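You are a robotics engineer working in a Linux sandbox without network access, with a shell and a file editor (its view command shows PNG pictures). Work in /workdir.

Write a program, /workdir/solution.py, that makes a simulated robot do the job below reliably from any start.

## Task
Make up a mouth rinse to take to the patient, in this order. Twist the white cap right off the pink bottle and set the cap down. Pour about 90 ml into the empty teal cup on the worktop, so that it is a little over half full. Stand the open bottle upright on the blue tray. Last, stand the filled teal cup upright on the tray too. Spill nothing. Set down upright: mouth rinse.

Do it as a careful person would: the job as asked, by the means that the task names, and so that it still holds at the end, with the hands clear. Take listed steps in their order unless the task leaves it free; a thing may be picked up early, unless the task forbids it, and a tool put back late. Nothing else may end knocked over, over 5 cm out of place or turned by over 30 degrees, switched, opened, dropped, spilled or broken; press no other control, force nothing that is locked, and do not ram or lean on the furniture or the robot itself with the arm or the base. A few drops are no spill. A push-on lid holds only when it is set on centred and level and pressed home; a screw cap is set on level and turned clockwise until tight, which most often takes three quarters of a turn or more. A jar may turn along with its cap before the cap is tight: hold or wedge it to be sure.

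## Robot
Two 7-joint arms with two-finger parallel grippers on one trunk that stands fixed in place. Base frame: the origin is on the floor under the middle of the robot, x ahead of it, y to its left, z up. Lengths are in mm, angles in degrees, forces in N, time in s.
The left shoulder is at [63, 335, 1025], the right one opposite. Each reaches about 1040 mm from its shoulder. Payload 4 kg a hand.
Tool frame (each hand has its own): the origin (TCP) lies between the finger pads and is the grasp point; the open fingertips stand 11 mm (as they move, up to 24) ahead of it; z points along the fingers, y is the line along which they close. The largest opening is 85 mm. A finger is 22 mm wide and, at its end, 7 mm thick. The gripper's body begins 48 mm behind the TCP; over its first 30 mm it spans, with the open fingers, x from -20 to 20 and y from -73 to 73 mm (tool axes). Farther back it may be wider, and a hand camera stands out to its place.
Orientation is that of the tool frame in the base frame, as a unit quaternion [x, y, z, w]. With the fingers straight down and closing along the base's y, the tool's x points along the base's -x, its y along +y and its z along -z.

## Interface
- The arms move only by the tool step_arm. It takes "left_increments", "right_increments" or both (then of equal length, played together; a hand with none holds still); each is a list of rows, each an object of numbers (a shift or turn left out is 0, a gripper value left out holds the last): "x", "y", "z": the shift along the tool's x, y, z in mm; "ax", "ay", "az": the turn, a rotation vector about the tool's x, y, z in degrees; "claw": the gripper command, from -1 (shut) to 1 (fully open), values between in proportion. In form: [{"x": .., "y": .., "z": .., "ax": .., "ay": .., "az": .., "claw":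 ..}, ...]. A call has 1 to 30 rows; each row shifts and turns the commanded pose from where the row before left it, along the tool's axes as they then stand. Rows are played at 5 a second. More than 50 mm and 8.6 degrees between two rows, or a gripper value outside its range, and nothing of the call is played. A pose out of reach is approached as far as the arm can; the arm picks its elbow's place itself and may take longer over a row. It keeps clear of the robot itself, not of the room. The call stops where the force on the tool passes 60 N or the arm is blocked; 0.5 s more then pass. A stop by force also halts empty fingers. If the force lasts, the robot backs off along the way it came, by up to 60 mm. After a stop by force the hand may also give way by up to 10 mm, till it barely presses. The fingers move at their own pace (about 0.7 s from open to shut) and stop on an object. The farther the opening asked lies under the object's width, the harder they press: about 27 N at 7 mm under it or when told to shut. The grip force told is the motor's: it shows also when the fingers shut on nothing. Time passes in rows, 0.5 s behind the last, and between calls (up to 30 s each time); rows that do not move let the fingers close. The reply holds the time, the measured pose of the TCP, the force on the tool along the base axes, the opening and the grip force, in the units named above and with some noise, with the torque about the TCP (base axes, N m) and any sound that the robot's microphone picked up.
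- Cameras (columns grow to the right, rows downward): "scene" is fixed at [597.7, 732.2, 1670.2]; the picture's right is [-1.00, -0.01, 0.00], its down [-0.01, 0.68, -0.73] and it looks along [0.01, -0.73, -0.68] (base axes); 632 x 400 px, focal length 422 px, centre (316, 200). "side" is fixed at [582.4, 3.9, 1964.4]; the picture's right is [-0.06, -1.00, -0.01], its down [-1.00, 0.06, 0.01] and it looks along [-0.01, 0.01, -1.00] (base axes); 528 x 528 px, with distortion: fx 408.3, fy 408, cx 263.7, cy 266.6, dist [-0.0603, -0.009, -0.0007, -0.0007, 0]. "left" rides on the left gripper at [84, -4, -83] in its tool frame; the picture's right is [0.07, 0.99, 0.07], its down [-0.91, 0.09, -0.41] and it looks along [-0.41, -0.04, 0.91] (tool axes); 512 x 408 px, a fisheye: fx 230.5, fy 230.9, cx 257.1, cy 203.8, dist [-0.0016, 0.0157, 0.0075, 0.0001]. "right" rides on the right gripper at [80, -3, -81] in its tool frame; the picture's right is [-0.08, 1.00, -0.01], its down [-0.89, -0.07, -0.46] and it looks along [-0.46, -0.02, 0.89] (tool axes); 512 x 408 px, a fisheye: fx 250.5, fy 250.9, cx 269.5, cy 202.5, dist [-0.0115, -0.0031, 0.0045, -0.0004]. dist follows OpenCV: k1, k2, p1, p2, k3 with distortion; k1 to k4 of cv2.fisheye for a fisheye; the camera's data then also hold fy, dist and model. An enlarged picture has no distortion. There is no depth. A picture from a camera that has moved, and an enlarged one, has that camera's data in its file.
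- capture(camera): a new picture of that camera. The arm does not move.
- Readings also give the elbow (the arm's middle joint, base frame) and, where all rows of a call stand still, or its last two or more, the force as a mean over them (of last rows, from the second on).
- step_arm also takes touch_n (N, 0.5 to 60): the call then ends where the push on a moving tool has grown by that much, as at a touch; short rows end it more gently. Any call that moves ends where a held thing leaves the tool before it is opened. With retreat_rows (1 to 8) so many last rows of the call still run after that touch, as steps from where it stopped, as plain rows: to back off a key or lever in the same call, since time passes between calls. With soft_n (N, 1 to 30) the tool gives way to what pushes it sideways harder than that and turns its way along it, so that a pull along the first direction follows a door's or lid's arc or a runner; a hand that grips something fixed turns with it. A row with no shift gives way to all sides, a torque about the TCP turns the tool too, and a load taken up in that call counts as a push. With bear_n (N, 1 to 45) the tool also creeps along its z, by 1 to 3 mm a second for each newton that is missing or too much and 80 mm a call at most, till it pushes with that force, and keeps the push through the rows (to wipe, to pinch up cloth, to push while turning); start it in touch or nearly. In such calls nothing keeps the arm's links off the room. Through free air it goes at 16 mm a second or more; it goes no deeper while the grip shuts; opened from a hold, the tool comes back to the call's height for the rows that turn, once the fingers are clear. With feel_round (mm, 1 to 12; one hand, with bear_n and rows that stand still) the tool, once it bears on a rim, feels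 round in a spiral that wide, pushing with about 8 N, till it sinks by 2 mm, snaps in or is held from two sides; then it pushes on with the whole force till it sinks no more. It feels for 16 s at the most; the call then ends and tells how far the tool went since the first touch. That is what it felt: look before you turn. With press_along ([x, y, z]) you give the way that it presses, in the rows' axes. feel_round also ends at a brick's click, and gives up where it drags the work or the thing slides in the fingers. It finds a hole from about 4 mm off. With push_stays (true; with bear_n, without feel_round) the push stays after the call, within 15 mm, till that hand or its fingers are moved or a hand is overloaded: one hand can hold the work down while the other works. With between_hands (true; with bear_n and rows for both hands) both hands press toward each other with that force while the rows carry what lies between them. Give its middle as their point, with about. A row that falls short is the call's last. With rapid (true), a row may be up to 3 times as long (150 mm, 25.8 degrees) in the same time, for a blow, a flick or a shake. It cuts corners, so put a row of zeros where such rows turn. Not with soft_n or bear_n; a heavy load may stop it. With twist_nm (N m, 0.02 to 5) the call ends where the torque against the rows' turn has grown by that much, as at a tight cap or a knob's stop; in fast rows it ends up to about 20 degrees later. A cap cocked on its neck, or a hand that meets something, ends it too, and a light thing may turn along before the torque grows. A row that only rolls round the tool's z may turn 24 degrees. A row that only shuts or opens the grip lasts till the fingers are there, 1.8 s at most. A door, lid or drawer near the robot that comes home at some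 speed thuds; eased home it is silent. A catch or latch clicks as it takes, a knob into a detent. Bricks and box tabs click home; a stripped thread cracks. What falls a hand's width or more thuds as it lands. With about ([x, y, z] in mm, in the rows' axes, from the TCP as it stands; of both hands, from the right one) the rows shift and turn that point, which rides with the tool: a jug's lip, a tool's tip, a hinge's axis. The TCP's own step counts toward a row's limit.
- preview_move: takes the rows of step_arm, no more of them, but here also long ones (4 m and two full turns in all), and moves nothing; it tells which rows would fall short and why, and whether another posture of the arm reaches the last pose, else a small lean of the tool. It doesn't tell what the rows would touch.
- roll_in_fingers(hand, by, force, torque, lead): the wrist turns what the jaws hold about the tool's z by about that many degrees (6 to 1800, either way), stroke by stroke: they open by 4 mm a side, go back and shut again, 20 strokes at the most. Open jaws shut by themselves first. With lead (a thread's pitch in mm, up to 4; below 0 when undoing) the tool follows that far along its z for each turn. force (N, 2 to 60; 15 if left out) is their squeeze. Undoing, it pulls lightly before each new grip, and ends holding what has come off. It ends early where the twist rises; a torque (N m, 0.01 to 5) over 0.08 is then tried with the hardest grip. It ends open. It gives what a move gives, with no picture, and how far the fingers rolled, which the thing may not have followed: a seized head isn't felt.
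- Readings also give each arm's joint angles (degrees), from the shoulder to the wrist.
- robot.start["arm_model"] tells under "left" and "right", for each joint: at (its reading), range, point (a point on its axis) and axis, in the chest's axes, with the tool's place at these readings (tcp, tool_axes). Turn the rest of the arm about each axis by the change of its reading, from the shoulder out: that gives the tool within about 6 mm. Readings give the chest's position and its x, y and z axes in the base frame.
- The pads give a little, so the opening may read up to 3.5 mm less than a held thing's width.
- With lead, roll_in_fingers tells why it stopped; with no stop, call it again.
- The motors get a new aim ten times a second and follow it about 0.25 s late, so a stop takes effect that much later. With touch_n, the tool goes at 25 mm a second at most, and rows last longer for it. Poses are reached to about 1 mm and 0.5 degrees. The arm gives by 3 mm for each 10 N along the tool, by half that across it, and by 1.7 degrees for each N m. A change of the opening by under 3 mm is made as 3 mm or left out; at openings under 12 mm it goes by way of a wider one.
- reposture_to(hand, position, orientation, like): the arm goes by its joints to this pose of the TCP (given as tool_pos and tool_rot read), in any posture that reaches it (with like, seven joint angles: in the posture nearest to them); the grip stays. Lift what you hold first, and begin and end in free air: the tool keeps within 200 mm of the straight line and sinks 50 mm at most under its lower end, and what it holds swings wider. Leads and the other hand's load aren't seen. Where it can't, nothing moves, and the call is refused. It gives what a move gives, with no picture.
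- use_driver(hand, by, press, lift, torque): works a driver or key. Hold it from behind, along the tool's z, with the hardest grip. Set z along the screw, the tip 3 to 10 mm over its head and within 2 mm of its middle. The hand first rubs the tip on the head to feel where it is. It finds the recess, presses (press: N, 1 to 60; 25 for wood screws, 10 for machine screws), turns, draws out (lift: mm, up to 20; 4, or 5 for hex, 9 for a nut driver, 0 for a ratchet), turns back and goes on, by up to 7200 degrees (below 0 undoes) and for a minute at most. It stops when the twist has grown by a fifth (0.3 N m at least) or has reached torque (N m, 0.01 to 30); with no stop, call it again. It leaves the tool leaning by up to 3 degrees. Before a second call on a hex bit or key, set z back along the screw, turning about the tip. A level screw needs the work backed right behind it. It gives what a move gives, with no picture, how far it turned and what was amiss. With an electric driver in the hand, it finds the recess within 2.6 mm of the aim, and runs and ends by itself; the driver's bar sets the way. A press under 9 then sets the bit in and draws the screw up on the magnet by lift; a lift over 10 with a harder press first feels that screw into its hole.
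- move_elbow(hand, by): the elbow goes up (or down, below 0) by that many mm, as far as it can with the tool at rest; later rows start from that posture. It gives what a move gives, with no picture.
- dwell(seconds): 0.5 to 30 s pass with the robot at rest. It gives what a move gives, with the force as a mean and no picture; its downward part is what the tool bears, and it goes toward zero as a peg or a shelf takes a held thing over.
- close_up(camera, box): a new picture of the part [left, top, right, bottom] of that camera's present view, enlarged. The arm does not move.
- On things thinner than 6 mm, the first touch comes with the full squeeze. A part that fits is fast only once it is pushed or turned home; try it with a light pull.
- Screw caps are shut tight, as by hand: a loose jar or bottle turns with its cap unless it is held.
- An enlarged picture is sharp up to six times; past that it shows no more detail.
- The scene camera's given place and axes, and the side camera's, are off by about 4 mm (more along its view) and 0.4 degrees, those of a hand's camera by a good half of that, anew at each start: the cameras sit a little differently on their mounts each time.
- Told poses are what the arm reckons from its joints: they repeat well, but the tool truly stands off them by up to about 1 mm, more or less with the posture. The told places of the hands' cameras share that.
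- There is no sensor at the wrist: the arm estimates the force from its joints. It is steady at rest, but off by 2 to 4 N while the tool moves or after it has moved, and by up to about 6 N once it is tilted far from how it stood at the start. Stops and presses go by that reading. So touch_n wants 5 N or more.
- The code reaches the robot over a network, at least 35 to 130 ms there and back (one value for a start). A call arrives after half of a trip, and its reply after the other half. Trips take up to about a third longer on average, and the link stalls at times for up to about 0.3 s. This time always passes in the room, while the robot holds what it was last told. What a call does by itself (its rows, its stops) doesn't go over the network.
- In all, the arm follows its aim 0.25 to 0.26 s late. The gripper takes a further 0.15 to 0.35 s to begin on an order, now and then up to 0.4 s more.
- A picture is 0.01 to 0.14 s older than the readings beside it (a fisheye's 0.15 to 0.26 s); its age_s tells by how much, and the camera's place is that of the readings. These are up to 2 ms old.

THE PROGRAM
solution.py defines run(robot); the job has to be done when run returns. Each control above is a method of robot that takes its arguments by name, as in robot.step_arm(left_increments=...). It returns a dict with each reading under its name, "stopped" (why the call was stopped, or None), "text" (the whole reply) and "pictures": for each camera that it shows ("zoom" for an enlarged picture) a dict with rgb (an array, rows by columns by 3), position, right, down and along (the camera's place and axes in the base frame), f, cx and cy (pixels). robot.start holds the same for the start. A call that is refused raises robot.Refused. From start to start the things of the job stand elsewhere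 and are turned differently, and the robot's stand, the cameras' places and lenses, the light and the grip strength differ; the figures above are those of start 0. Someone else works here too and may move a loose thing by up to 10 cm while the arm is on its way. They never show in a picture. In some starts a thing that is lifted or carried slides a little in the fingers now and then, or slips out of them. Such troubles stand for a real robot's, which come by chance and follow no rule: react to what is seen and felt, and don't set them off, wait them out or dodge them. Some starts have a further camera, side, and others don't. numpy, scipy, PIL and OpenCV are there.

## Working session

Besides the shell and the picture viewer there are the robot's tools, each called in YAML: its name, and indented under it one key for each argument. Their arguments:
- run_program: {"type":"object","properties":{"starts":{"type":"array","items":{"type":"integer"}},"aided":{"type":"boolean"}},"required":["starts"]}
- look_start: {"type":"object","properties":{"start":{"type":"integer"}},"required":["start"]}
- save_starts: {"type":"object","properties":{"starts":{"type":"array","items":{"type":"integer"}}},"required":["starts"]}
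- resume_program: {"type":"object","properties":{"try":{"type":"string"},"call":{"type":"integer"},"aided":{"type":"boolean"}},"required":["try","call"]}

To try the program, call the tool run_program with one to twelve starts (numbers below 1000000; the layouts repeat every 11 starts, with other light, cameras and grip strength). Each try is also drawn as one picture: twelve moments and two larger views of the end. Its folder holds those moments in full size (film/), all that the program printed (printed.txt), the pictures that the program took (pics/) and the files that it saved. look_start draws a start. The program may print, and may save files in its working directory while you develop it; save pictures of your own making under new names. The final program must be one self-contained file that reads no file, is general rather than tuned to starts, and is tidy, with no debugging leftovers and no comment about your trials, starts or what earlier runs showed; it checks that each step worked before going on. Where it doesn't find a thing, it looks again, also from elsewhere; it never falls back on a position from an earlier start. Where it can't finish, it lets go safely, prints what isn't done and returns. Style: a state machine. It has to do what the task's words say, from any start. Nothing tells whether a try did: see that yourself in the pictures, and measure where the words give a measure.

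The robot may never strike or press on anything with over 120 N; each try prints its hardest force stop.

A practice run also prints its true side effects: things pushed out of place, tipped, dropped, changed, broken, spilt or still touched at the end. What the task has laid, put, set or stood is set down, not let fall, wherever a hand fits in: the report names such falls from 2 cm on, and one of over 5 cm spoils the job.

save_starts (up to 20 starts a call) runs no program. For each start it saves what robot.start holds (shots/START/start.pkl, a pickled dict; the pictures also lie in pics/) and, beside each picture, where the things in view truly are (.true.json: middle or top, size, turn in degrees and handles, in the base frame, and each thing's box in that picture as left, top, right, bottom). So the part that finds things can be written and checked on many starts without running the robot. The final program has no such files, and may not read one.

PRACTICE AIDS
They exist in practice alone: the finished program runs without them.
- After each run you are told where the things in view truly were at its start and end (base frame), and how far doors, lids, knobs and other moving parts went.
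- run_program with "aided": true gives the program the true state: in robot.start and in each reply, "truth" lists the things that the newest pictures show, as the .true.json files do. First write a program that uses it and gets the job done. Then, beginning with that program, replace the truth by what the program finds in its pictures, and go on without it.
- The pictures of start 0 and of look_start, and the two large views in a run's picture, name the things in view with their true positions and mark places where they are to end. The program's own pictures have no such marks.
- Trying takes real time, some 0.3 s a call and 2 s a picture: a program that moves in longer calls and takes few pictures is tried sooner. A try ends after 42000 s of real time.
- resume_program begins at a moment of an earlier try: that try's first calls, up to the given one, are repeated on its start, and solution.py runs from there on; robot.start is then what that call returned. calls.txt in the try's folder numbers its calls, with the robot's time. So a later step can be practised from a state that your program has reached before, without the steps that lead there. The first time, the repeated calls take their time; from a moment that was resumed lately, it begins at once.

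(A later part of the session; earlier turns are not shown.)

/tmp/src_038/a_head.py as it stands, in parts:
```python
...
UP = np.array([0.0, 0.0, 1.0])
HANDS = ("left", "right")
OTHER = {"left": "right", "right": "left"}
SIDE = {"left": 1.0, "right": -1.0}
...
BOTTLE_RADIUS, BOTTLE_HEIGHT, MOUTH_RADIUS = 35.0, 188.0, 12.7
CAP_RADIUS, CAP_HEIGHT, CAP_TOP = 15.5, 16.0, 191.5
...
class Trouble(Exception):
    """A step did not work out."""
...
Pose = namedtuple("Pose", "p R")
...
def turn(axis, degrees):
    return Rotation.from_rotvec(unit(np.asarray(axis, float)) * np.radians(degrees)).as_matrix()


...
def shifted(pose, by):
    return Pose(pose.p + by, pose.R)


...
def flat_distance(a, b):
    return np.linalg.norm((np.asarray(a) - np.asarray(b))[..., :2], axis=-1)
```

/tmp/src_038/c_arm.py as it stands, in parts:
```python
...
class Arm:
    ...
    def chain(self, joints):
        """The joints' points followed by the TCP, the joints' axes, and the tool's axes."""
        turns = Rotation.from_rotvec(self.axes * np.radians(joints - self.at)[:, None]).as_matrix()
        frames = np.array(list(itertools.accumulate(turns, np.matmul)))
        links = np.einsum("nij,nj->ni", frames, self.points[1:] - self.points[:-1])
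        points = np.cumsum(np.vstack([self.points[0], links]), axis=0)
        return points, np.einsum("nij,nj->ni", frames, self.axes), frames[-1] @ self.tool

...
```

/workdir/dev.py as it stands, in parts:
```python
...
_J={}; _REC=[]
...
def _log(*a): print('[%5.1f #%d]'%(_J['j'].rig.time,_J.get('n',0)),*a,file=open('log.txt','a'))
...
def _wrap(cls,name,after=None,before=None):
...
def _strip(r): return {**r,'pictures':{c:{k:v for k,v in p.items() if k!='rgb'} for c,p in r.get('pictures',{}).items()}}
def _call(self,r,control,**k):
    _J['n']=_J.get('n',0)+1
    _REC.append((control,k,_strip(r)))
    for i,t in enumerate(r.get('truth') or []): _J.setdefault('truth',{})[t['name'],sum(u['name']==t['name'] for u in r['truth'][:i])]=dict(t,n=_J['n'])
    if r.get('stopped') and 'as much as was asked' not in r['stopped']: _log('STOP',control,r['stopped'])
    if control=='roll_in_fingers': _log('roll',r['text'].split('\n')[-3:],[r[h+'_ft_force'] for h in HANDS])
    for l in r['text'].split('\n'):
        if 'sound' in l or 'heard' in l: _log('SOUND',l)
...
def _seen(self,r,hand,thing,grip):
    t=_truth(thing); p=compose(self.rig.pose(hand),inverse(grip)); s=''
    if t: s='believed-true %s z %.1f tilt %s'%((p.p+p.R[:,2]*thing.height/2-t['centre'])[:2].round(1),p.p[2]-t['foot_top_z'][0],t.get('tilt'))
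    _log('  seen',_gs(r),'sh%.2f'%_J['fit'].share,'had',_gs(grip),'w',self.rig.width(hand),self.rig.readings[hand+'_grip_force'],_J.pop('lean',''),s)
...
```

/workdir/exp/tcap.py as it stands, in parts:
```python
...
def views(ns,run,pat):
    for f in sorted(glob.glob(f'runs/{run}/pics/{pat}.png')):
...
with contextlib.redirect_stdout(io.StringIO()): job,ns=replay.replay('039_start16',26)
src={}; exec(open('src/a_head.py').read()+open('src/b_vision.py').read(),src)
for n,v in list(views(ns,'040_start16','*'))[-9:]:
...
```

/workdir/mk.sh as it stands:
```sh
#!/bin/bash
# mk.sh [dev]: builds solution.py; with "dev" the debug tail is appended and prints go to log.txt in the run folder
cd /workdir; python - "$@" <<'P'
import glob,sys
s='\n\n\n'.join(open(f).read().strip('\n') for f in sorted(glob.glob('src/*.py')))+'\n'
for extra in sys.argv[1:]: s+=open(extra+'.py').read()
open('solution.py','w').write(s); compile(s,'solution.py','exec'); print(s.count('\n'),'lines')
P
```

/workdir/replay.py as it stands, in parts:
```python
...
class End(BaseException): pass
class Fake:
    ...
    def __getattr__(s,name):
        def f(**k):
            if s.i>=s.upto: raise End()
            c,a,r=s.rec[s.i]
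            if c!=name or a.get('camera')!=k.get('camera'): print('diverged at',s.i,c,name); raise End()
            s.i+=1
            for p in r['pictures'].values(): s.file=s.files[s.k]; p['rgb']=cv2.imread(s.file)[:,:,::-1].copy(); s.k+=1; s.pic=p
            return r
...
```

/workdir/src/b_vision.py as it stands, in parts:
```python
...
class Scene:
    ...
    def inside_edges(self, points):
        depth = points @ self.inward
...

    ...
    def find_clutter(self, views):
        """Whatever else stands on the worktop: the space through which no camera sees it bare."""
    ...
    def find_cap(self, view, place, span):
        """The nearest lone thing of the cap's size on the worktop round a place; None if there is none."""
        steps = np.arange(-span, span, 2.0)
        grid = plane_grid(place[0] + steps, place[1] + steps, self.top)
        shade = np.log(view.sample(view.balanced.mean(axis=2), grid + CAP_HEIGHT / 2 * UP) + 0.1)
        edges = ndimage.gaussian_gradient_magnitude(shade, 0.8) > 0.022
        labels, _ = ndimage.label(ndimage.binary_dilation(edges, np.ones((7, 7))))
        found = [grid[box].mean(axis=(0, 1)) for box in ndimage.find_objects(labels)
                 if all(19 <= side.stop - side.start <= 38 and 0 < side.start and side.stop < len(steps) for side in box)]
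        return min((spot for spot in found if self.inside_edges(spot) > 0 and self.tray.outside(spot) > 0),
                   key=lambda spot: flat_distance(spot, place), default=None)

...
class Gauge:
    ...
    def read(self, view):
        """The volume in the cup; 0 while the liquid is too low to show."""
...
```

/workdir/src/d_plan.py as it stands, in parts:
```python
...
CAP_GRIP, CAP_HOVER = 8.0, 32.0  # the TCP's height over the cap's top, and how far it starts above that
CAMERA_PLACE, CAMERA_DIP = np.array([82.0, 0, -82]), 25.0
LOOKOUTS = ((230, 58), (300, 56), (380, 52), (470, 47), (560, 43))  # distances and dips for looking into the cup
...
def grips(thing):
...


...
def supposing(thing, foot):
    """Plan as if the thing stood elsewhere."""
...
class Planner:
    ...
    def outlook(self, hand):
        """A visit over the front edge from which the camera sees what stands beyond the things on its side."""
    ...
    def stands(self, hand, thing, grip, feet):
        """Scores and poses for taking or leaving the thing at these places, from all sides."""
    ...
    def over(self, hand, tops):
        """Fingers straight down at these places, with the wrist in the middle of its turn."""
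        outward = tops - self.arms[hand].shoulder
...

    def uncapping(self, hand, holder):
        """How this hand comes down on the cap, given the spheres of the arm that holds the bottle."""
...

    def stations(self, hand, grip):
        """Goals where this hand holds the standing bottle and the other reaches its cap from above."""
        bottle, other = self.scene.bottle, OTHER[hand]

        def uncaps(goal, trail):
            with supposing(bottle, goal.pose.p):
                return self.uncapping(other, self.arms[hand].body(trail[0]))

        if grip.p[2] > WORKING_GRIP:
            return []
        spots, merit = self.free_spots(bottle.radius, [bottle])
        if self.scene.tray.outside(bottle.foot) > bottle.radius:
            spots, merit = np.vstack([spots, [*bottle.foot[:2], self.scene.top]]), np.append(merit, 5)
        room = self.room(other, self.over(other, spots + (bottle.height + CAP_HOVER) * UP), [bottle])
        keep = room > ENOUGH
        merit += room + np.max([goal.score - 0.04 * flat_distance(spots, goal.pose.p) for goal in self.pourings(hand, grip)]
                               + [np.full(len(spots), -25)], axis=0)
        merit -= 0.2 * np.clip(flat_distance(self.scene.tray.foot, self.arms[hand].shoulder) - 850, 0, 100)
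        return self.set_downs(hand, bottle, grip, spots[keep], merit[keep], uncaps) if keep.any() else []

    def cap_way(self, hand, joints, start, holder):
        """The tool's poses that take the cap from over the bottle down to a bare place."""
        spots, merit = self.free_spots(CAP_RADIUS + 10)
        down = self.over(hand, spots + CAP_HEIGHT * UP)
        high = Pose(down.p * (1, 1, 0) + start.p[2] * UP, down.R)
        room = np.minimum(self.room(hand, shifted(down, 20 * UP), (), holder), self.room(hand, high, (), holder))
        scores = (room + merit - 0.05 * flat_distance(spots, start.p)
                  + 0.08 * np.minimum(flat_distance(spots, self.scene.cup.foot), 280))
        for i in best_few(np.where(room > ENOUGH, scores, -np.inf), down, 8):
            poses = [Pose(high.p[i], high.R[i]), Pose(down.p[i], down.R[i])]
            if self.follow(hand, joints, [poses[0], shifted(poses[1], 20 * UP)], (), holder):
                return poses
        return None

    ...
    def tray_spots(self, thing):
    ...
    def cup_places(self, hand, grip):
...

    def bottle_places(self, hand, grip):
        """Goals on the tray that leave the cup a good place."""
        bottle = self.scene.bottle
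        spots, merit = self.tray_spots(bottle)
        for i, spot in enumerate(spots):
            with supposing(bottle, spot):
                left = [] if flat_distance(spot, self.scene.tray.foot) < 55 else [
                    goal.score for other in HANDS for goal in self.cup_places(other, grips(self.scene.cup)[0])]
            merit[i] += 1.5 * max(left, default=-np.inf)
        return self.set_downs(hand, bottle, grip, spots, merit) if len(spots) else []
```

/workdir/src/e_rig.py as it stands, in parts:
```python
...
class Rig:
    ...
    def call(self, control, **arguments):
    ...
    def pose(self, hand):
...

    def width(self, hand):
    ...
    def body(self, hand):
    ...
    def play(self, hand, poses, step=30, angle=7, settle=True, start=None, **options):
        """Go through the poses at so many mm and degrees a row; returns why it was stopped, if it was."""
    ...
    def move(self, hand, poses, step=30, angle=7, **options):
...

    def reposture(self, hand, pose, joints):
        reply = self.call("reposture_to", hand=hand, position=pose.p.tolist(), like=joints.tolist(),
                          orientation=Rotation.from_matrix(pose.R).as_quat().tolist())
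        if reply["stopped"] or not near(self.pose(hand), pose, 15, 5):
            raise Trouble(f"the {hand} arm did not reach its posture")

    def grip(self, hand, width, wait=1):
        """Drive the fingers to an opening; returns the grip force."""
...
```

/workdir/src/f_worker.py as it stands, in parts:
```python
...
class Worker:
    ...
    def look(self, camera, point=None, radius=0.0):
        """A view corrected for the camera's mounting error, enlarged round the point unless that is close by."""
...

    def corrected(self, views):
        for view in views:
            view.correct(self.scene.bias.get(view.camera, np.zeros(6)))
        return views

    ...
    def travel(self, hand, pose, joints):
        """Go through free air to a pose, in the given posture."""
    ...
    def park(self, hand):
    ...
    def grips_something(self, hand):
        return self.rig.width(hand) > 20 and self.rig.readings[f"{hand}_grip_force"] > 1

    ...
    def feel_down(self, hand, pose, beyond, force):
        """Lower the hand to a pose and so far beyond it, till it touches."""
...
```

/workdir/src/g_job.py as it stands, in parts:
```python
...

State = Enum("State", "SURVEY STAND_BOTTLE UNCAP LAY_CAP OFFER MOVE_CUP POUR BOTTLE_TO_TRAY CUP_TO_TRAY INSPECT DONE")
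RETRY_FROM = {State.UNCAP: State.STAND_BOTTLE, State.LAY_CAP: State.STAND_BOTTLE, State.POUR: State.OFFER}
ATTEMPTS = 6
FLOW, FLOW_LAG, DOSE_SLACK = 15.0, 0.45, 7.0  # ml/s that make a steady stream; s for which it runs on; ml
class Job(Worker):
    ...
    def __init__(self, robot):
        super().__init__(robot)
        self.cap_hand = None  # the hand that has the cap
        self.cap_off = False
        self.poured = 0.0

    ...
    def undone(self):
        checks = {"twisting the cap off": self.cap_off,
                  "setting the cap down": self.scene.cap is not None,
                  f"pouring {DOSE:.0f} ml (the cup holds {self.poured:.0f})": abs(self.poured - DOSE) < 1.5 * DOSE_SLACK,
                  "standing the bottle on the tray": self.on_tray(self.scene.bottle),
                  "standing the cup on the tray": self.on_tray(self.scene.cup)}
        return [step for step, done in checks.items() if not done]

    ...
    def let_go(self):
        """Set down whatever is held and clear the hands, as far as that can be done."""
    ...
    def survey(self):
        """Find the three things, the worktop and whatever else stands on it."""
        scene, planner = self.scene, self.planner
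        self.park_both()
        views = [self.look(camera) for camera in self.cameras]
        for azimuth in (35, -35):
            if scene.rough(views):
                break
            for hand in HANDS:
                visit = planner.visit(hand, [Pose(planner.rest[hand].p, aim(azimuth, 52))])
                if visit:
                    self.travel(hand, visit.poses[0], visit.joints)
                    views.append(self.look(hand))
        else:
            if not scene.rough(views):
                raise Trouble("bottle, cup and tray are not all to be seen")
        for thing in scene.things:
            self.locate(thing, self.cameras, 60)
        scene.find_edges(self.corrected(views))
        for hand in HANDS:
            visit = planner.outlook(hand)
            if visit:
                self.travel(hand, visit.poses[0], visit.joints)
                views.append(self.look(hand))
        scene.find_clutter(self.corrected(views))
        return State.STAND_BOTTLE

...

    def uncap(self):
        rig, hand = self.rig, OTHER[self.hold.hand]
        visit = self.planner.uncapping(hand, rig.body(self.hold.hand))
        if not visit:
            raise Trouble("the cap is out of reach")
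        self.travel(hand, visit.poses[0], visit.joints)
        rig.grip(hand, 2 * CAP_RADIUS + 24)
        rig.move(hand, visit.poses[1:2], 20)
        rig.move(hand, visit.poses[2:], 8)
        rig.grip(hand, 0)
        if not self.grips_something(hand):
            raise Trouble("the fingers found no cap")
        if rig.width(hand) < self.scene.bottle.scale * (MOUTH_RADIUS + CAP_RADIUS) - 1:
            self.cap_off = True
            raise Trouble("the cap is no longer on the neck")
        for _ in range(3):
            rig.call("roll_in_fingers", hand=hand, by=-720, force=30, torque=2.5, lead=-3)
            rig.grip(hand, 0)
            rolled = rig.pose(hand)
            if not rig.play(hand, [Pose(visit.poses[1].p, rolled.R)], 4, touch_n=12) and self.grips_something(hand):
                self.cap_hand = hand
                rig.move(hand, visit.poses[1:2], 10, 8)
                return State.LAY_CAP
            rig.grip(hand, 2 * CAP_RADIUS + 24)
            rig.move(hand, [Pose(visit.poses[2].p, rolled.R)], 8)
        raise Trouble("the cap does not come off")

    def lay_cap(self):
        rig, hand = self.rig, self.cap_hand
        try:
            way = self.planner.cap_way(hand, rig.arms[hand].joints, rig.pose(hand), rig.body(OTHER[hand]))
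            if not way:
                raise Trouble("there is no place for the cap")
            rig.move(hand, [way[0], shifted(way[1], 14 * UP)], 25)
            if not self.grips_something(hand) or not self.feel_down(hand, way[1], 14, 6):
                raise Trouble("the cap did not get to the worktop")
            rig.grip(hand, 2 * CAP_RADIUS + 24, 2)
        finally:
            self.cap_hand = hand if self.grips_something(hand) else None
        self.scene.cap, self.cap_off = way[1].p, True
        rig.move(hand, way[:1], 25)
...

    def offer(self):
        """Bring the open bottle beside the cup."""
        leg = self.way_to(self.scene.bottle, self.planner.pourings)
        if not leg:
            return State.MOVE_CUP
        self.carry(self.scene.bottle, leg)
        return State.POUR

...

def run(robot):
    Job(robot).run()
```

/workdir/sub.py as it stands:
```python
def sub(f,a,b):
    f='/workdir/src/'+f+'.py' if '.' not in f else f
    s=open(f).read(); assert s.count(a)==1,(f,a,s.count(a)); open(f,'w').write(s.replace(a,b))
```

```bash
cd /workdir && python - <<'P'
from sub import sub
sub('b_vision','''        edges = ndimage.gaussian_gradient_magnitude(shade, 0.8) > 0.022
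        labels, _ = ndimage.label(ndimage.binary_dilation(edges, np.ones((7, 7))))
''','''        slope = ndimage.gaussian_gradient_magnitude(shade, 0.8)
        labels, _ = ndimage.label(ndimage.binary_dilation(slope > 0.014 + 2.5 * np.median(slope), np.ones((7, 7))))
''')
s=open('src/g_job.py').read()
a=s.index('    def uncap(self):'); b=s.index('    def offer(self):')
s=s[:a]+'''    def uncap(self):
        """Twist the cap till it lifts off."""
        rig, hand = self.rig, OTHER[self.hold.hand]
        visit = self.planner.uncapping(hand, rig.body(self.hold.hand))
        if not visit:
            raise Trouble("the cap is out of reach")
        before, above, on = visit.poses
        self.travel(hand, before, visit.joints)
        rig.move(hand, [above], 20)
        for _ in range(3):
            self.pinch_cap(hand, on)
            if rig.width(hand) < self.scene.bottle.scale * (MOUTH_RADIUS + CAP_RADIUS) - 1:
                self.cap_off = True
                return State.FETCH_CAP
            rig.call("roll_in_fingers", hand=hand, by=-720, force=30, torque=2.5, lead=-3)
            rig.grip(hand, 0)
            lifted = Pose(above.p, rig.pose(hand).R)
            if rig.play(hand, [lifted], 4, touch_n=12) or not self.grips_something(hand):
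                rig.grip(hand, CAP_OPENING)
                rig.move(hand, [lifted], 8)
            else:
                self.cap_hand = hand
            rig.unwind(hand, above, visit.joints)
            if self.cap_hand:
                return State.LAY_CAP
        raise Trouble("the cap does not come off")

    def pinch_cap(self, hand, pose):
        self.rig.grip(hand, CAP_OPENING)
        self.rig.move(hand, [pose], 8)
        self.rig.grip(hand, 0)
        if not self.grips_something(hand):
            raise Trouble("the fingers found no cap")

    def lay_cap(self):
        """Set the cap down on a bare part of the worktop."""
        rig, hand = self.rig, self.cap_hand
        try:
            way = self.planner.cap_way(hand, rig.arms[hand].joints, rig.pose(hand), rig.body(OTHER[hand]))
            if not way:
                raise Trouble("there is no place for the cap")
            high, down = way
            rig.move(hand, [high, shifted(down, 14 * UP)], 25)
            if not self.grips_something(hand) or not self.feel_down(hand, down, 14, 6):
                raise Trouble("the cap did not get to the worktop")
            rig.grip(hand, CAP_OPENING, 2)
        finally:
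            self.cap_hand = hand if self.grips_something(hand) else None
        self.scene.cap, self.cap_off, self.cap_laid = down.p, True, True
        rig.move(hand, [high], 25)
        self.park(hand)
        return State.OFFER

    def fetch_cap(self):
        """Find the cap that got away and pick it up again."""
        scene, planner = self.scene, self.planner
        if self.cap_laid:
            return State.OFFER
        self.let_go()
        places = (scene.find_cap(view, scene.bottle.foot, 500) for view in self.look_round())
        place = next((place for place in places if place is not None), None)
        visit = place is not None and planner.fetching(place)
        if not visit:
            raise Trouble("the cap is not to be seen within reach")
        self.travel(visit.hand, visit.poses[0], visit.joints)
        scene.cap = scene.find_cap(self.look(visit.hand), place, 70)
        if scene.cap is None:
            raise Trouble("the cap does not show from above")
        self.cap_off, on = True, planner.over(visit.hand, scene.cap + CAP_HEIGHT * UP)
        self.rig.move(visit.hand, [shifted(on, CAP_HOVER * UP)], 20)
        self.pinch_cap(visit.hand, shifted(on, 4 * UP))
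        self.cap_hand, scene.cap = visit.hand, None
        self.rig.move(visit.hand, [shifted(on, CAP_HOVER * UP)], 8)
        return State.LAY_CAP

'''+s[b:]
open('src/g_job.py','w').write(s)
sub('g_job','''State = Enum("State", "SURVEY STAND_BOTTLE UNCAP LAY_CAP OFFER MOVE_CUP POUR BOTTLE_TO_TRAY CUP_TO_TRAY INSPECT DONE")
RETRY_FROM = {State.UNCAP: State.STAND_BOTTLE, State.LAY_CAP: State.STAND_BOTTLE, State.POUR: State.OFFER}
''','''State = Enum("State", "SURVEY STAND_BOTTLE UNCAP LAY_CAP FETCH_CAP OFFER MOVE_CUP POUR "
                      "BOTTLE_TO_TRAY CUP_TO_TRAY INSPECT DONE")
RETRY_FROM = {State.UNCAP: State.STAND_BOTTLE, State.LAY_CAP: State.FETCH_CAP,
              State.FETCH_CAP: State.STAND_BOTTLE, State.POUR: State.OFFER}
''')
sub('g_job','''        self.cap_off = False
''','''        self.cap_off = self.cap_laid = False
''')
sub('g_job','''self.scene.cap is not None,''','''self.cap_laid,''')
sub('g_job','''        for hand in HANDS:
            visit = planner.outlook(hand)
            if visit:
                self.travel(hand, visit.poses[0], visit.joints)
                views.append(self.look(hand))
        scene.find_clutter(self.corrected(views))
''','''        scene.find_clutter([*views, *self.outlooks()])
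''')
sub('f_worker','''    def corrected(self, views):''','''    def outlooks(self):
        """Views from over the worktop's front edge, one on each side of the things."""
        for hand in HANDS:
            visit = self.planner.outlook(hand)
            if visit:
                self.travel(hand, visit.poses[0], visit.joints)
                yield self.look(hand)

    def corrected(self, views):''')
sub('g_job','''for view in self.look_round())''','''for view in views)''')
sub('g_job','''        places = (scene.find_cap''','''        views = itertools.chain(map(self.look, HANDS), self.outlooks())
        places = (scene.find_cap''')
sub('f_worker','self.rig.width(hand) > 20 and','self.rig.width(hand) > 8 and')
sub('e_rig','''    def reposture(self, hand, pose, joints):''','''    def unwind(self, hand, pose, joints):
        """Roll the wrist back to a pose by the way round that it came from these joints."""
        now, arm = self.pose(hand), self.arms[hand]
        halfway = turn(arm.chain(arm.joints)[1][-1], (joints[-1] - arm.joints[-1]) / 2) @ now.R
        self.move(hand, [Pose(now.p, halfway), pose], 10, 8)

    def reposture(self, hand, pose, joints):''')
sub('d_plan','''CAMERA_PLACE, CAMERA_DIP''','''CAP_OPENING = 2 * CAP_RADIUS + 24
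CAMERA_PLACE, CAMERA_DIP''')
sub('d_plan','''    def stations(self, hand, grip):''','''    def fetching(self, place):
        """How a hand comes down on a cap that lies on the worktop."""
        for hand in sorted(HANDS, key=lambda hand: -SIDE[hand] * place[1]):
            on = self.over(hand, place + CAP_HEIGHT * UP)
            visit = self.visit(hand, [shifted(on, 200 * UP - 100 * on.R[:, 0]), shifted(on, 120 * UP), shifted(on, 20 * UP)])
            if visit:
                return visit
        return None

    def stations(self, hand, grip):''')
sub('g_job','''        scene.cap = scene.find_cap(self.look(visit.hand), place, 70)
''','''        self.rig.move(visit.hand, visit.poses[1:2], 25)
        scene.cap = scene.find_cap(self.look(visit.hand), place, 70)
''')
sub('d_plan','''        scores = (room + merit - 0.05 * flat_distance(spots, start.p)
''','''        scores = (room + merit - 0.05 * flat_distance(spots, start.p) + 0.1 * np.minimum(self.scene.inside_edges(spots), 160)
''')
sub('d_plan','''        """Goals on the tray that leave the cup a good place."""
        bottle = self.scene.bottle
        spots, merit = self.tray_spots(bottle)
        for i, spot in enumerate(spots):
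            with supposing(bottle, spot):
                left = [] if flat_distance(spot, self.scene.tray.foot) < 55 else [
                    goal.score for other in HANDS for goal in self.cup_places(other, grips(self.scene.cup)[0])]
            merit[i] += 1.5 * max(left, default=-np.inf)
''','''        """Goals on the tray that leave room to take the cup and a good place for it."""
        bottle, cup = self.scene.bottle, self.scene.cup
        spots, merit = self.tray_spots(bottle)
        merit[flat_distance(spots, self.scene.tray.foot) < 55] = -np.inf
        for i in np.flatnonzero(np.isfinite(merit)):
            with supposing(bottle, spots[i]):
                taking = max(self.stands(other, cup, grips(cup)[0], cup.foot)[0].max() for other in HANDS)
                leaving = [goal.score for other in HANDS for goal in self.cup_places(other, grips(cup)[0])]
            merit[i] += taking + 1.5 * max(leaving, default=-np.inf)
''')
s=open('dev.py').read()
s=s.replace("def run(robot):",'''def _cap(self,r):
    lid=[t for t in _J.get('truth',{}).values() if t['name']=='lid']
    _log(' cap',self.scene.cap.round(),lid and lid[0]['centre'],[self.scene.find_cap(self.look(c),self.scene.bottle.foot,500) for c in self.cameras if not self.hold or c!=self.hold.hand])
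_wrap(Job,'lay_cap',_cap)
def run(robot):''')
open('dev.py','w').write(s)
P
./mk.sh dev; export OMP_NUM_THREADS=1; python mc.py = 105 | cut -c1-700
```

```text
1850 lines
105 6 True 9s t(798,167) b(930,-52) c(870,41) station:r h80 (930,-52|50)>(810,-55|50)>(630,280|50) L29 s46 | cap(600,40|-28) | pour:r h80 >(810,-55|35)>(913,-76|19) L29 s20 | watch(795,104,163|-40) | btray:r h80 >(700,0|29)>(859,227|40) L29 s205 | ctray:l h28 (870,41|-40)>(749,128|0) L29 s82
```

```bash
cd /workdir && python - <<'P'
from sub import sub
sub('dev.py',"_REC.append((control,k,_strip(r)))","_REC.append((control,k,{**_strip(r),'dev':_J.get('dev')}))")
sub('dev.py',"    lid=[t for","    _J['dev']=True; lid=[t for")
sub('dev.py',"c!=self.hold.hand])\n","c!=self.hold.hand]); _J['dev']=False\n")
sub('replay.py',"            if s.i>=s.upto: raise End()\n","            while s.i<s.upto and s.rec[s.i][2].get('dev'): s.k+=len(s.rec[s.i][2]['pictures']); s.i+=1\n            if s.i>=s.upto: raise End()\n")
P
cat > noside.py <<'P'


_run2=run
def run(robot):
    robot.start['pictures'].pop('side',None)
    _run2(robot)
P
./mk.sh dev noside; export OMP_NUM_THREADS=1; nohup python mc.py 132 330 > /tmp/mc2.txt 2>&1 &
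```

```text
1856 lines
```

run_program:
  starts: [16,25,26,27,28,29,30,31,32,33,34,35]
  aided: true

```text
start 16: the program ran to its end; ended at 277 s after 226 calls; force stops 0; side effects: none; picture: runs/041_start16/film.png
truly, at the start (base frame, mm): mouth rinse bottle middle [926.0, -125.0, 958.0], turned 10.0 degrees; rinse cup middle [646.0, -153.0, 904.0], turned 153.0 degrees; instrument tray middle [726.0, 196.0, 873.0], turned -66.0 degrees
truly, at the end (base frame, mm): mouth rinse bottle middle [705.0, 251.0, 962.0], turned 25.0 degrees; rinse cup middle [733.0, 135.0, 908.0], turned 151.0 degrees; instrument tray middle [726.0, 196.0, 873.0], turned -66.0 degrees; lid middle [594.0, -571.0, 872.0], turned -24.0 degrees
truly, parts that move: surgical motor test button slides from 0 (shut) to 3 (open) mm: -0 at the start, -0 to -0 on the way, -0 at the end; deep cabinet top drawer slides from 0 (shut) to 360 (open) mm: 0 at the start, 0 to 0 on the way, 0 at the end; exam trolley top drawer slides from 0 (shut) to 310 (open) mm: 0 at the start, 0 to 0 on the way, 0 at the end; exam trolley fourth drawer slides from 0 (shut) to 310 (open) mm: 0 at the start, 0 to 0 on the way, 0 at the end
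Done, with 85 ml in the cup.

start 25: the program ran to its end; ended at 259 s after 224 calls; force stops 0; side effects: none; picture: runs/041_start25/film.png
truly, at the start (base frame, mm): mouth rinse bottle middle [661.0, -2.0, 935.0], turned 46.0 degrees; rinse cup middle [743.0, -354.0, 882.0], turned 27.0 degrees; instrument tray middle [775.0, 349.0, 851.0], turned -126.0 degrees; lid middle [661.0, -2.0, 1023.0], turned 116.0 degrees
truly, at the end (base frame, mm): mouth rinse bottle middle [822.0, 387.0, 939.0], turned 115.0 degrees; rinse cup middle [725.0, 307.0, 886.0], turned 59.0 degrees; instrument tray middle [775.0, 349.0, 851.0], turned -126.0 degrees; lid middle [600.0, -290.0, 850.0], turned -92.0 degrees
truly, parts that move: surgical motor test button slides from 0 (shut) to 3 (open) mm: -0 at the start, -0 to -0 on the way, -0 at the end; exam trolley top drawer slides from 0 (shut) to 305 (open) mm: 0 at the start, 0 to 0 on the way, 0 at the end; deep cabinet top drawer slides from 0 (shut) to 354 (open) mm: 0 at the start, 0 to 0 on the way, 0 at the end; exam trolley fourth drawer slides from 0 (shut) to 305 (open) mm: 0 at the start, 0 to 0 on the way, 0 at the end; exam trolley third drawer slides from 0 (shut) to 305 (open) mm: 0 at the start, 0 to 0 on the way, 0 at the end
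Done, with 85 ml in the cup.

start 26: the program ran to its end; ended at 252 s after 224 calls; force stops 0; side effects: none; picture: runs/041_start26/film.png
truly, at the start (base frame, mm): mouth rinse bottle middle [862.0, -215.0, 948.0], turned 83.0 degrees; rinse cup middle [752.0, -54.0, 895.0], turned 117.0 degrees; instrument tray middle [770.0, 378.0, 863.0], turned -156.0 degrees
truly, at the end (base frame, mm): mouth rinse bottle middle [832.0, 388.0, 952.0], turned 94.0 degrees; rinse cup middle [716.0, 339.0, 899.0], turned 147.0 degrees; instrument tray middle [770.0, 378.0, 863.0], turned -156.0 degrees
truly, parts that move: surgical motor test button slides from 0 (shut) to 3 (open) mm: -0 at the start, -0 to -0 on the way, -0 at the end; deep cabinet top drawer slides from 0 (shut) to 360 (open) mm: 0 at the start, 0 to 0 on the way, 0 at the end; exam trolley top drawer slides from 0 (shut) to 310 (open) mm: 0 at the start, 0 to 0 on the way, 0 at the end; exam trolley fourth drawer slides from 0 (shut) to 310 (open) mm: 0 at the start, 0 to 0 on the way, 0 at the end
Done, with 88 ml in the cup.

start 27: the program ran to its end; ended at 273 s after 229 calls; force stops 0; side effects: none; picture: runs/041_start27/film.png
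truly, at the start (base frame, mm): mouth rinse bottle middle [926.0, -125.0, 958.0], turned 10.0 degrees; rinse cup middle [646.0, -153.0, 904.0], turned 153.0 degrees; instrument tray middle [726.0, 196.0, 873.0], turned -66.0 degrees
truly, at the end (base frame, mm): mouth rinse bottle middle [715.0, 259.0, 962.0], turned 23.0 degrees; rinse cup middle [734.0, 135.0, 908.0], turned 141.0 degrees; instrument tray middle [726.0, 196.0, 873.0], turned -66.0 degrees; lid middle [600.0, -560.0, 872.0], turned 152.0 degrees
truly, parts that move: surgical motor test button slides from 0 (shut) to 3 (open) mm: -0 at the start, -0 to -0 on the way, -0 at the end; deep cabinet top drawer slides from 0 (shut) to 360 (open) mm: 0 at the start, 0 to 0 on the way, 0 at the end; exam trolley top drawer slides from 0 (shut) to 310 (open) mm: 0 at the start, 0 to 0 on the way, 0 at the end; exam trolley fourth drawer slides from 0 (shut) to 310 (open) mm: 0 at the start, 0 to 0 on the way, 0 at the end
Done, with 94 ml in the cup.

start 28: the program ran to its end; ended at 303 s after 259 calls; force stops 0; side effects: none; picture: runs/041_start28/film.png
truly, at the start (base frame, mm): mouth rinse bottle middle [972.0, -37.0, 947.0], turned -137.0 degrees; rinse cup middle [842.0, -40.0, 894.0], turned 106.0 degrees; instrument tray middle [829.0, 194.0, 862.0], turned -137.0 degrees
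truly, at the end (base frame, mm): mouth rinse bottle middle [884.0, 223.0, 951.0], turned -90.0 degrees; rinse cup middle [795.0, 140.0, 898.0], turned 117.0 degrees; instrument tray middle [829.0, 194.0, 862.0], turned -137.0 degrees; lid middle [631.0, -380.0, 861.0], turned 111.0 degrees
truly, parts that move: surgical motor test button slides from 0 (shut) to 3 (open) mm: -0 at the start, -0 to -0 on the way, -0 at the end; deep cabinet top drawer slides from 0 (shut) to 360 (open) mm: 0 at the start, 0 to 0 on the way, 0 at the end; exam trolley top drawer slides from 0 (shut) to 310 (open) mm: 0 at the start, 0 to 0 on the way, 0 at the end; exam trolley fourth drawer slides from 0 (shut) to 310 (open) mm: 0 at the start, 0 to 0 on the way, 0 at the end
Done, with 93 ml in the cup.

start 29: the program ran to its end; ended at 323 s after 277 calls; force stops 0; side effects: none; picture: runs/041_start29/film.png
truly, at the start (base frame, mm): mouth rinse bottle middle [897.0, -261.0, 931.0], turned -33.0 degrees; rinse cup middle [650.0, -203.0, 879.0], turned 170.0 degrees; instrument tray middle [854.0, 320.0, 848.0], turned 79.0 degrees
truly, at the end (base frame, mm): mouth rinse bottle middle [879.0, 374.0, 935.0], turned 25.0 degrees; rinse cup middle [827.0, 264.0, 882.0], turned -148.0 degrees; instrument tray middle [854.0, 320.0, 848.0], turned 79.0 degrees
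truly, parts that move: surgical motor test button slides from 0 (shut) to 3 (open) mm: -0 at the start, -0 to -0 on the way, -0 at the end; surgical motor power switch turns from -25 (shut) to 25 (open) degrees: -25 at the start, -25 to -25 on the way, -25 at the end; deep cabinet top drawer slides from 0 (shut) to 351 (open) mm: 0 at the start, 0 to 0 on the way, 0 at the end; exam trolley top drawer slides from 0 (shut) to 302 (open) mm: 0 at the start, 0 to 0 on the way, 0 at the end; exam trolley fourth drawer slides from 0 (shut) to 302 (open) mm: 0 at the start, 0 to 0 on the way, 0 at the end; exam trolley third drawer slides from 0 (shut) to 302 (open) mm: 0 at the start, 0 to 0 on the way, 0 at the end
BOTTLE_TO_TRAY: the bottle has slipped
Done, with 87 ml in the cup.

start 30: the program ran to its end; ended at 309 s after 250 calls; force stops 0; side effects: none; picture: runs/041_start30/film.png
truly, at the start (base frame, mm): mouth rinse bottle middle [716.0, 443.0, 978.0], turned 135.0 degrees; rinse cup middle [903.0, 519.0, 923.0], turned 157.0 degrees; instrument tray middle [550.0, 604.0, 891.0], turned -100.0 degrees; lid middle [716.0, 443.0, 1070.0], turned -145.0 degrees
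truly, at the end (base frame, mm): mouth rinse bottle middle [574.0, 663.0, 982.0], turned 112.0 degrees; rinse cup middle [507.0, 551.0, 927.0], turned 135.0 degrees; instrument tray middle [550.0, 604.0, 891.0], turned -100.0 degrees; lid middle [391.0, 641.0, 890.0], turned 70.0 degrees
truly, parts that move: surgical motor test button slides from 0 (shut) to 3 (open) mm: -0 at the start, -0 to -0 on the way, -0 at the end; exam trolley third drawer slides from 0 (shut) to 317 (open) mm: 0 at the start, 0 to 0 on the way, 0 at the end; deep cabinet top drawer slides from 0 (shut) to 368 (open) mm: 0 at the start, 0 to 0 on the way, 0 at the end; exam trolley top drawer slides from 0 (shut) to 317 (open) mm: 0 at the start, 0 to 0 on the way, 0 at the end; exam trolley fourth drawer slides from 0 (shut) to 317 (open) mm: 0 at the start, 0 to 0 on the way, 0 at the end
Done, with 90 ml in the cup.

start 31: the program ran to its end; ended at 261 s after 231 calls; force stops 0; side effects: none; picture: runs/041_start31/film.png
truly, at the start (base frame, mm): mouth rinse bottle middle [756.0, -6.0, 954.0], turned -51.0 degrees; rinse cup middle [743.0, -335.0, 900.0], turned 34.0 degrees; instrument tray middle [777.0, 395.0, 869.0], turned -26.0 degrees; lid middle [756.0, -6.0, 1043.0], turned -51.0 degrees
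truly, at the end (base frame, mm): mouth rinse bottle middle [838.0, 380.0, 958.0], turned -21.0 degrees; rinse cup middle [711.0, 403.0, 904.0], turned 84.0 degrees; instrument tray middle [777.0, 395.0, 869.0], turned -26.0 degrees; lid middle [630.0, -500.0, 868.0], turned 86.0 degrees
truly, parts that move: surgical motor test button slides from 0 (shut) to 3 (open) mm: -0 at the start, -0 to -0 on the way, -0 at the end; deep cabinet top drawer slides from 0 (shut) to 360 (open) mm: 0 at the start, 0 to 0 on the way, 0 at the end; exam trolley top drawer slides from 0 (shut) to 310 (open) mm: 0 at the start, 0 to 0 on the way, 0 at the end; exam trolley fourth drawer slides from 0 (shut) to 310 (open) mm: 0 at the start, 0 to 0 on the way, 0 at the end; exam trolley third drawer slides from 0 (shut) to 310 (open) mm: 0 at the start, 0 to 0 on the way, 0 at the end
Done, with 90 ml in the cup.

start 32: the program ran to its end; ended at 269 s after 237 calls; force stops 0; side effects: none; picture: runs/041_start32/film.png
truly, at the start (base frame, mm): mouth rinse bottle middle [911.0, 14.0, 943.0], turned -70.0 degrees; rinse cup middle [727.0, -7.0, 890.0], turned -75.0 degrees; instrument tray middle [660.0, 464.0, 859.0], turned -180.0 degrees
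truly, at the end (base frame, mm): mouth rinse bottle middle [718.0, 450.0, 947.0], turned -19.0 degrees; rinse cup middle [596.0, 443.0, 894.0], turned -46.0 degrees; instrument tray middle [660.0, 464.0, 859.0], turned -180.0 degrees
truly, parts that move: surgical motor test button slides from 0 (shut) to 3 (open) mm: -0 at the start, -0 to -0 on the way, -0 at the end; surgical motor power switch turns from -25 (shut) to 25 (open) degrees: -25 at the start, -25 to -25 on the way, -25 at the end; deep cabinet top drawer slides from 0 (shut) to 354 (open) mm: 0 at the start, 0 to 0 on the way, 0 at the end; exam trolley top drawer slides from 0 (shut) to 305 (open) mm: 0 at the start, 0 to 0 on the way, 0 at the end; exam trolley fourth drawer slides from 0 (shut) to 305 (open) mm: 0 at the start, 0 to 0 on the way, 0 at the end; exam trolley third drawer slides from 0 (shut) to 305 (open) mm: 0 at the start, 0 to 0 on the way, 0 at the end
Done, with 91 ml in the cup.

start 33: the program ran to its end; ended at 257 s after 238 calls; force stops 0; side effects: none; picture: runs/041_start33/film.png
truly, at the start (base frame, mm): mouth rinse bottle middle [904.0, -62.0, 979.0], turned -151.0 degrees; rinse cup middle [768.0, -129.0, 924.0], turned -26.0 degrees; instrument tray middle [794.0, 177.0, 892.0], turned -131.0 degrees
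truly, at the end (base frame, mm): mouth rinse bottle middle [848.0, 212.0, 983.0], turned -114.0 degrees; rinse cup middle [765.0, 121.0, 928.0], turned -15.0 degrees; instrument tray middle [794.0, 177.0, 892.0], turned -131.0 degrees; lid middle [600.0, -530.0, 891.0], turned 5.0 degrees
truly, parts that move: surgical motor test button slides from 0 (shut) to 3 (open) mm: -0 at the start, -0 to -0 on the way, -0 at the end; deep cabinet top drawer slides from 0 (shut) to 369 (open) mm: 0 at the start, 0 to 0 on the way, 0 at the end; exam trolley top drawer slides from 0 (shut) to 318 (open) mm: 0 at the start, 0 to 0 on the way, 0 at the end; exam trolley fourth drawer slides from 0 (shut) to 318 (open) mm: 0 at the start, 0 to 0 on the way, 0 at the end
Done, with 94 ml in the cup.

start 34: the program ran to its end; ended at 262 s after 226 calls; force stops 0; side effects: none; picture: runs/041_start34/film.png
truly, at the start (base frame, mm): mouth rinse bottle middle [790.0, 0.0, 976.0], turned 158.0 degrees; rinse cup middle [711.0, -289.0, 921.0], turned -101.0 degrees; instrument tray middle [620.0, 266.0, 889.0], turned -88.0 degrees
truly, at the end (base frame, mm): mouth rinse bottle middle [631.0, 332.0, 980.0], turned 161.0 degrees; rinse cup middle [601.0, 201.0, 925.0], turned -90.0 degrees; instrument tray middle [620.0, 266.0, 889.0], turned -88.0 degrees; lid middle [630.0, -441.0, 888.0], turned 6.0 degrees
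truly, parts that move: surgical motor test button slides from 0 (shut) to 3 (open) mm: -0 at the start, -0 to -0 on the way, -0 at the end; deep cabinet top drawer slides from 0 (shut) to 368 (open) mm: 0 at the start, 0 to 0 on the way, 0 at the end; exam trolley top drawer slides from 0 (shut) to 317 (open) mm: 0 at the start, 0 to 0 on the way, 0 at the end; exam trolley fourth drawer slides from 0 (shut) to 317 (open) mm: 0 at the start, 0 to 0 on the way, 0 at the end
Done, with 87 ml in the cup.

start 35: the program ran to its end; ended at 268 s after 229 calls; force stops 0; side effects: none; picture: runs/041_start35/film.png
truly, at the start (base frame, mm): mouth rinse bottle middle [834.0, -225.0, 944.0], turned 22.0 degrees; rinse cup middle [603.0, -11.0, 891.0], turned -23.0 degrees; instrument tray middle [844.0, 337.0, 859.0], turned -133.0 degrees; lid middle [834.0, -225.0, 1034.0], turned 22.0 degrees
truly, at the end (base frame, mm): mouth rinse bottle middle [897.0, 372.0, 948.0], turned 54.0 degrees; rinse cup middle [812.0, 281.0, 895.0], turned 1.0 degrees; instrument tray middle [844.0, 337.0, 859.0], turned -133.0 degrees; lid middle [630.0, -379.0, 858.0], turned 169.0 degrees
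truly, parts that move: surgical motor test button slides from 0 (shut) to 3 (open) mm: -0 at the start, -0 to -0 on the way, -0 at the end; deep cabinet top drawer slides from 0 (shut) to 360 (open) mm: 0 at the start, 0 to 0 on the way, 0 at the end; exam trolley top drawer slides from 0 (shut) to 310 (open) mm: 0 at the start, 0 to 0 on the way, 0 at the end; exam trolley fourth drawer slides from 0 (shut) to 310 (open) mm: 0 at the start, 0 to 0 on the way, 0 at the end
Done, with 95 ml in the cup.
```

```bash
cd /workdir; grep -h " cap " runs/041*/log.txt | sed -E 's/array//g; s/\.[0-9]+//g; s/ +/ /g' | cut -c1-170; sed -n '/== bottle_to/,/== cup_to/p' runs/041_start29/log.txt | sed -E 's/believed-true/bt/' | cut -c1-200; grep -c . /tmp/mc2.txt; grep False /tmp/mc2.txt | cut -c1-400; sed -n '/== uncap/,/== offer/p' runs/041_start16/log.txt | cut -c1-200
```

```text
[140 #73] cap [ 600. -560. 886.] [594, -571, 872] [None, ([ 589 , -568 , 861])]
[113 #66] cap [ 600. -290. 865.] [600, -290, 850] [([ 598, -295, 841]), ([ 599, -295, 841])]
[118 #70] cap [ 660. -410. 875.] [660, -410, 862] [None, ([ 657, -417, 851])]
[128 #74] cap [ 600. -560. 884.] [600, -560, 872] [None, ([ 599, -555, 859])]
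[167 #109] cap [ 630. -380. 876.] [631, -380, 861] [None, ([ 632 , -386, 852])]
[135 #82] cap [660. 280. 859.] [658, 279, 847] [None, ([661, 280, 835])]
[120 #64] cap [390. 640. 902.] [391, 641, 890] [None, ([238, 675 , 877])]
[116 #70] cap [ 630. -500. 883.] [630, -500, 868] [None, ([ 633, -500, 858])]
[129 #82] cap [ 660. -290. 871.] [660, -289, 858] [None, ([ 650, -289, 847])]
[127 #83] cap [ 600. -530. 906.] [600, -530, 891] [([1085, 18, 882]), ([ 598, -526, 882])]
[116 #70] cap [ 630. -440. 900.] [630, -441, 888] [None, ([ 628, -442, 875])]
[117 #69] cap [ 630. -380. 875.] [630, -379, 858] [None, ([ 628, -379, 850])]
[211.0 #187] == bottle_to_tray
[211.0 #189]  leg bottle right h103 (749,-286,864|50) (867,237,864|40) > (867,237,839|40)
[213.9 #192]   seen [  2.9   0.  117.7] p20.5 sh0.41 had [  4.9   0.  103.2] p20.5 w 65.2 24.2 le:3.2/0.71  bt [3.5 4.3] z 11.9 tilt 4
[216.0 #195]   seen [  4.4   0.  117.4] p20.5 sh0.42 had [  2.9   0.  117.7] p20.5 w 65.2 24.4 le:0.0/0.94  bt [6.  5.5] z -4.7 tilt 1
[218.2 #198]   seen None sh0.39 had [  2.9   0.  117.7] p20.5 w 65.2 24.3 le:1.9/0.95  bt [6.5 6. ] z 1.8 tilt 2
[218.2 #200]   seen [  3.7   0.  121.2] p20.5 sh0.45 had [  2.9   0.  117.7] p20.5 w 65.2 24.3 le:1.9/0.94  bt [6.5 6. ] z 1.8 tilt 2
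[222.7 #203]   touch True dz 1.3 [-0.4, 1.9, 1.1]
[227.4 #206]  loc bottle [793.6 -80.1 835.5] s0.987 ri:0.62  err [ 0.6 -0.1] foot -3.5 top -1.0 tilt 0
[237.8 #208] == bottle_to_tray
[237.8 #211]  leg bottle left h78 (794,-80,864|-30) (880,375,864|20) > (880,375,839|20)
[250.4 #215]  loc bottle [793.8 -79.7 835.5] s0.987 le:0.57  err [0.8 0.3] foot -3.5 top -1.0 tilt 0
[252.9 #217]  loc bottle [794.  -79.3 835.4] s0.985 le:0.93  err [1.  0.7] foot -3.6 top -1.4 tilt 0
[255.2 #219]   seen [-0.1 -0.  78.9] p10.0 sh0.96 had [ 0.  0. 79.] p10.0 w 85.2 0.0  bt [1.3 1. ] z -3.4 tilt 0
[258.5 #223]   seen [-0.3 -0.  79.9] p10.0 sh0.92 had [ 0.  0. 79.] p10.0 w 67.2 25.9 ri:0.1/0.92  bt [1.1 0.1] z -2.4 tilt 0
[260.9 #226]   seen [-0.2 -0.  80. ] p10.0 sh0.94 had [ 0.  0. 79.] p10.0 w 67.2 25.5 ri:-0.1/0.94  bt [ 1.4 -0.1] z -3.0 tilt 0
[263.2 #229]   seen [-0.3 -0.  79.9] p10.0 sh0.90 had [ 0.  0. 79.] p10.0 w 67.2 25.5 sc:0.3/0.92  bt [1.4 0.2] z -2.3 tilt 0
[265.5 #232]   seen [ 0.5 -0.  81. ] p10.0 sh0.88 had [ 0.  0. 79.] p10.0 w 67.2 25.4 sc:1.1/0.82  bt [2.2 1.3] z -1.9 tilt 1
[267.8 #235]   seen [ 0.5 -0.  81.2] p10.0 sh0.92 had [ 0.5 -0.  81. ] p10.0 w 67.2 25.5 sc:1.0/0.80  bt [1.3 1.5] z -3.6 tilt 1
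[271.8 #239]   touch True dz -0.1 [-1.1, 2.6, -1.3]
[276.7 #242]  loc bottle [881.  377.3 839.3] s0.985 le:0.46  err [2.  3.3] foot -3.7 top -1.4 tilt 0
[276.7 #242] == cup_to_tray
198
[ 57.8 #53] == uncap
[113.1 #60] STOP roll_in_fingers it has come off its thread and is still held
[113.1 #60] roll ['fingers rolled: -550.0', 'strokes: 4', 'stopped: it has come off its thread and is still held'] [[0.3, 2.3, -3.5], [2.3, 1.1, 0.1]]
[121.6 #63] == lay_cap
[128.0 #65]   touch True dz 1.2 [1.2, 0.6, 1.4]
[140.5 #73]  cap [ 600. -560.  886.] [594.0, -571.0, 872.0] [None, array([ 589.0175429 , -568.8971522 ,  861.90868743])]
[140.5 #73] == offer
```

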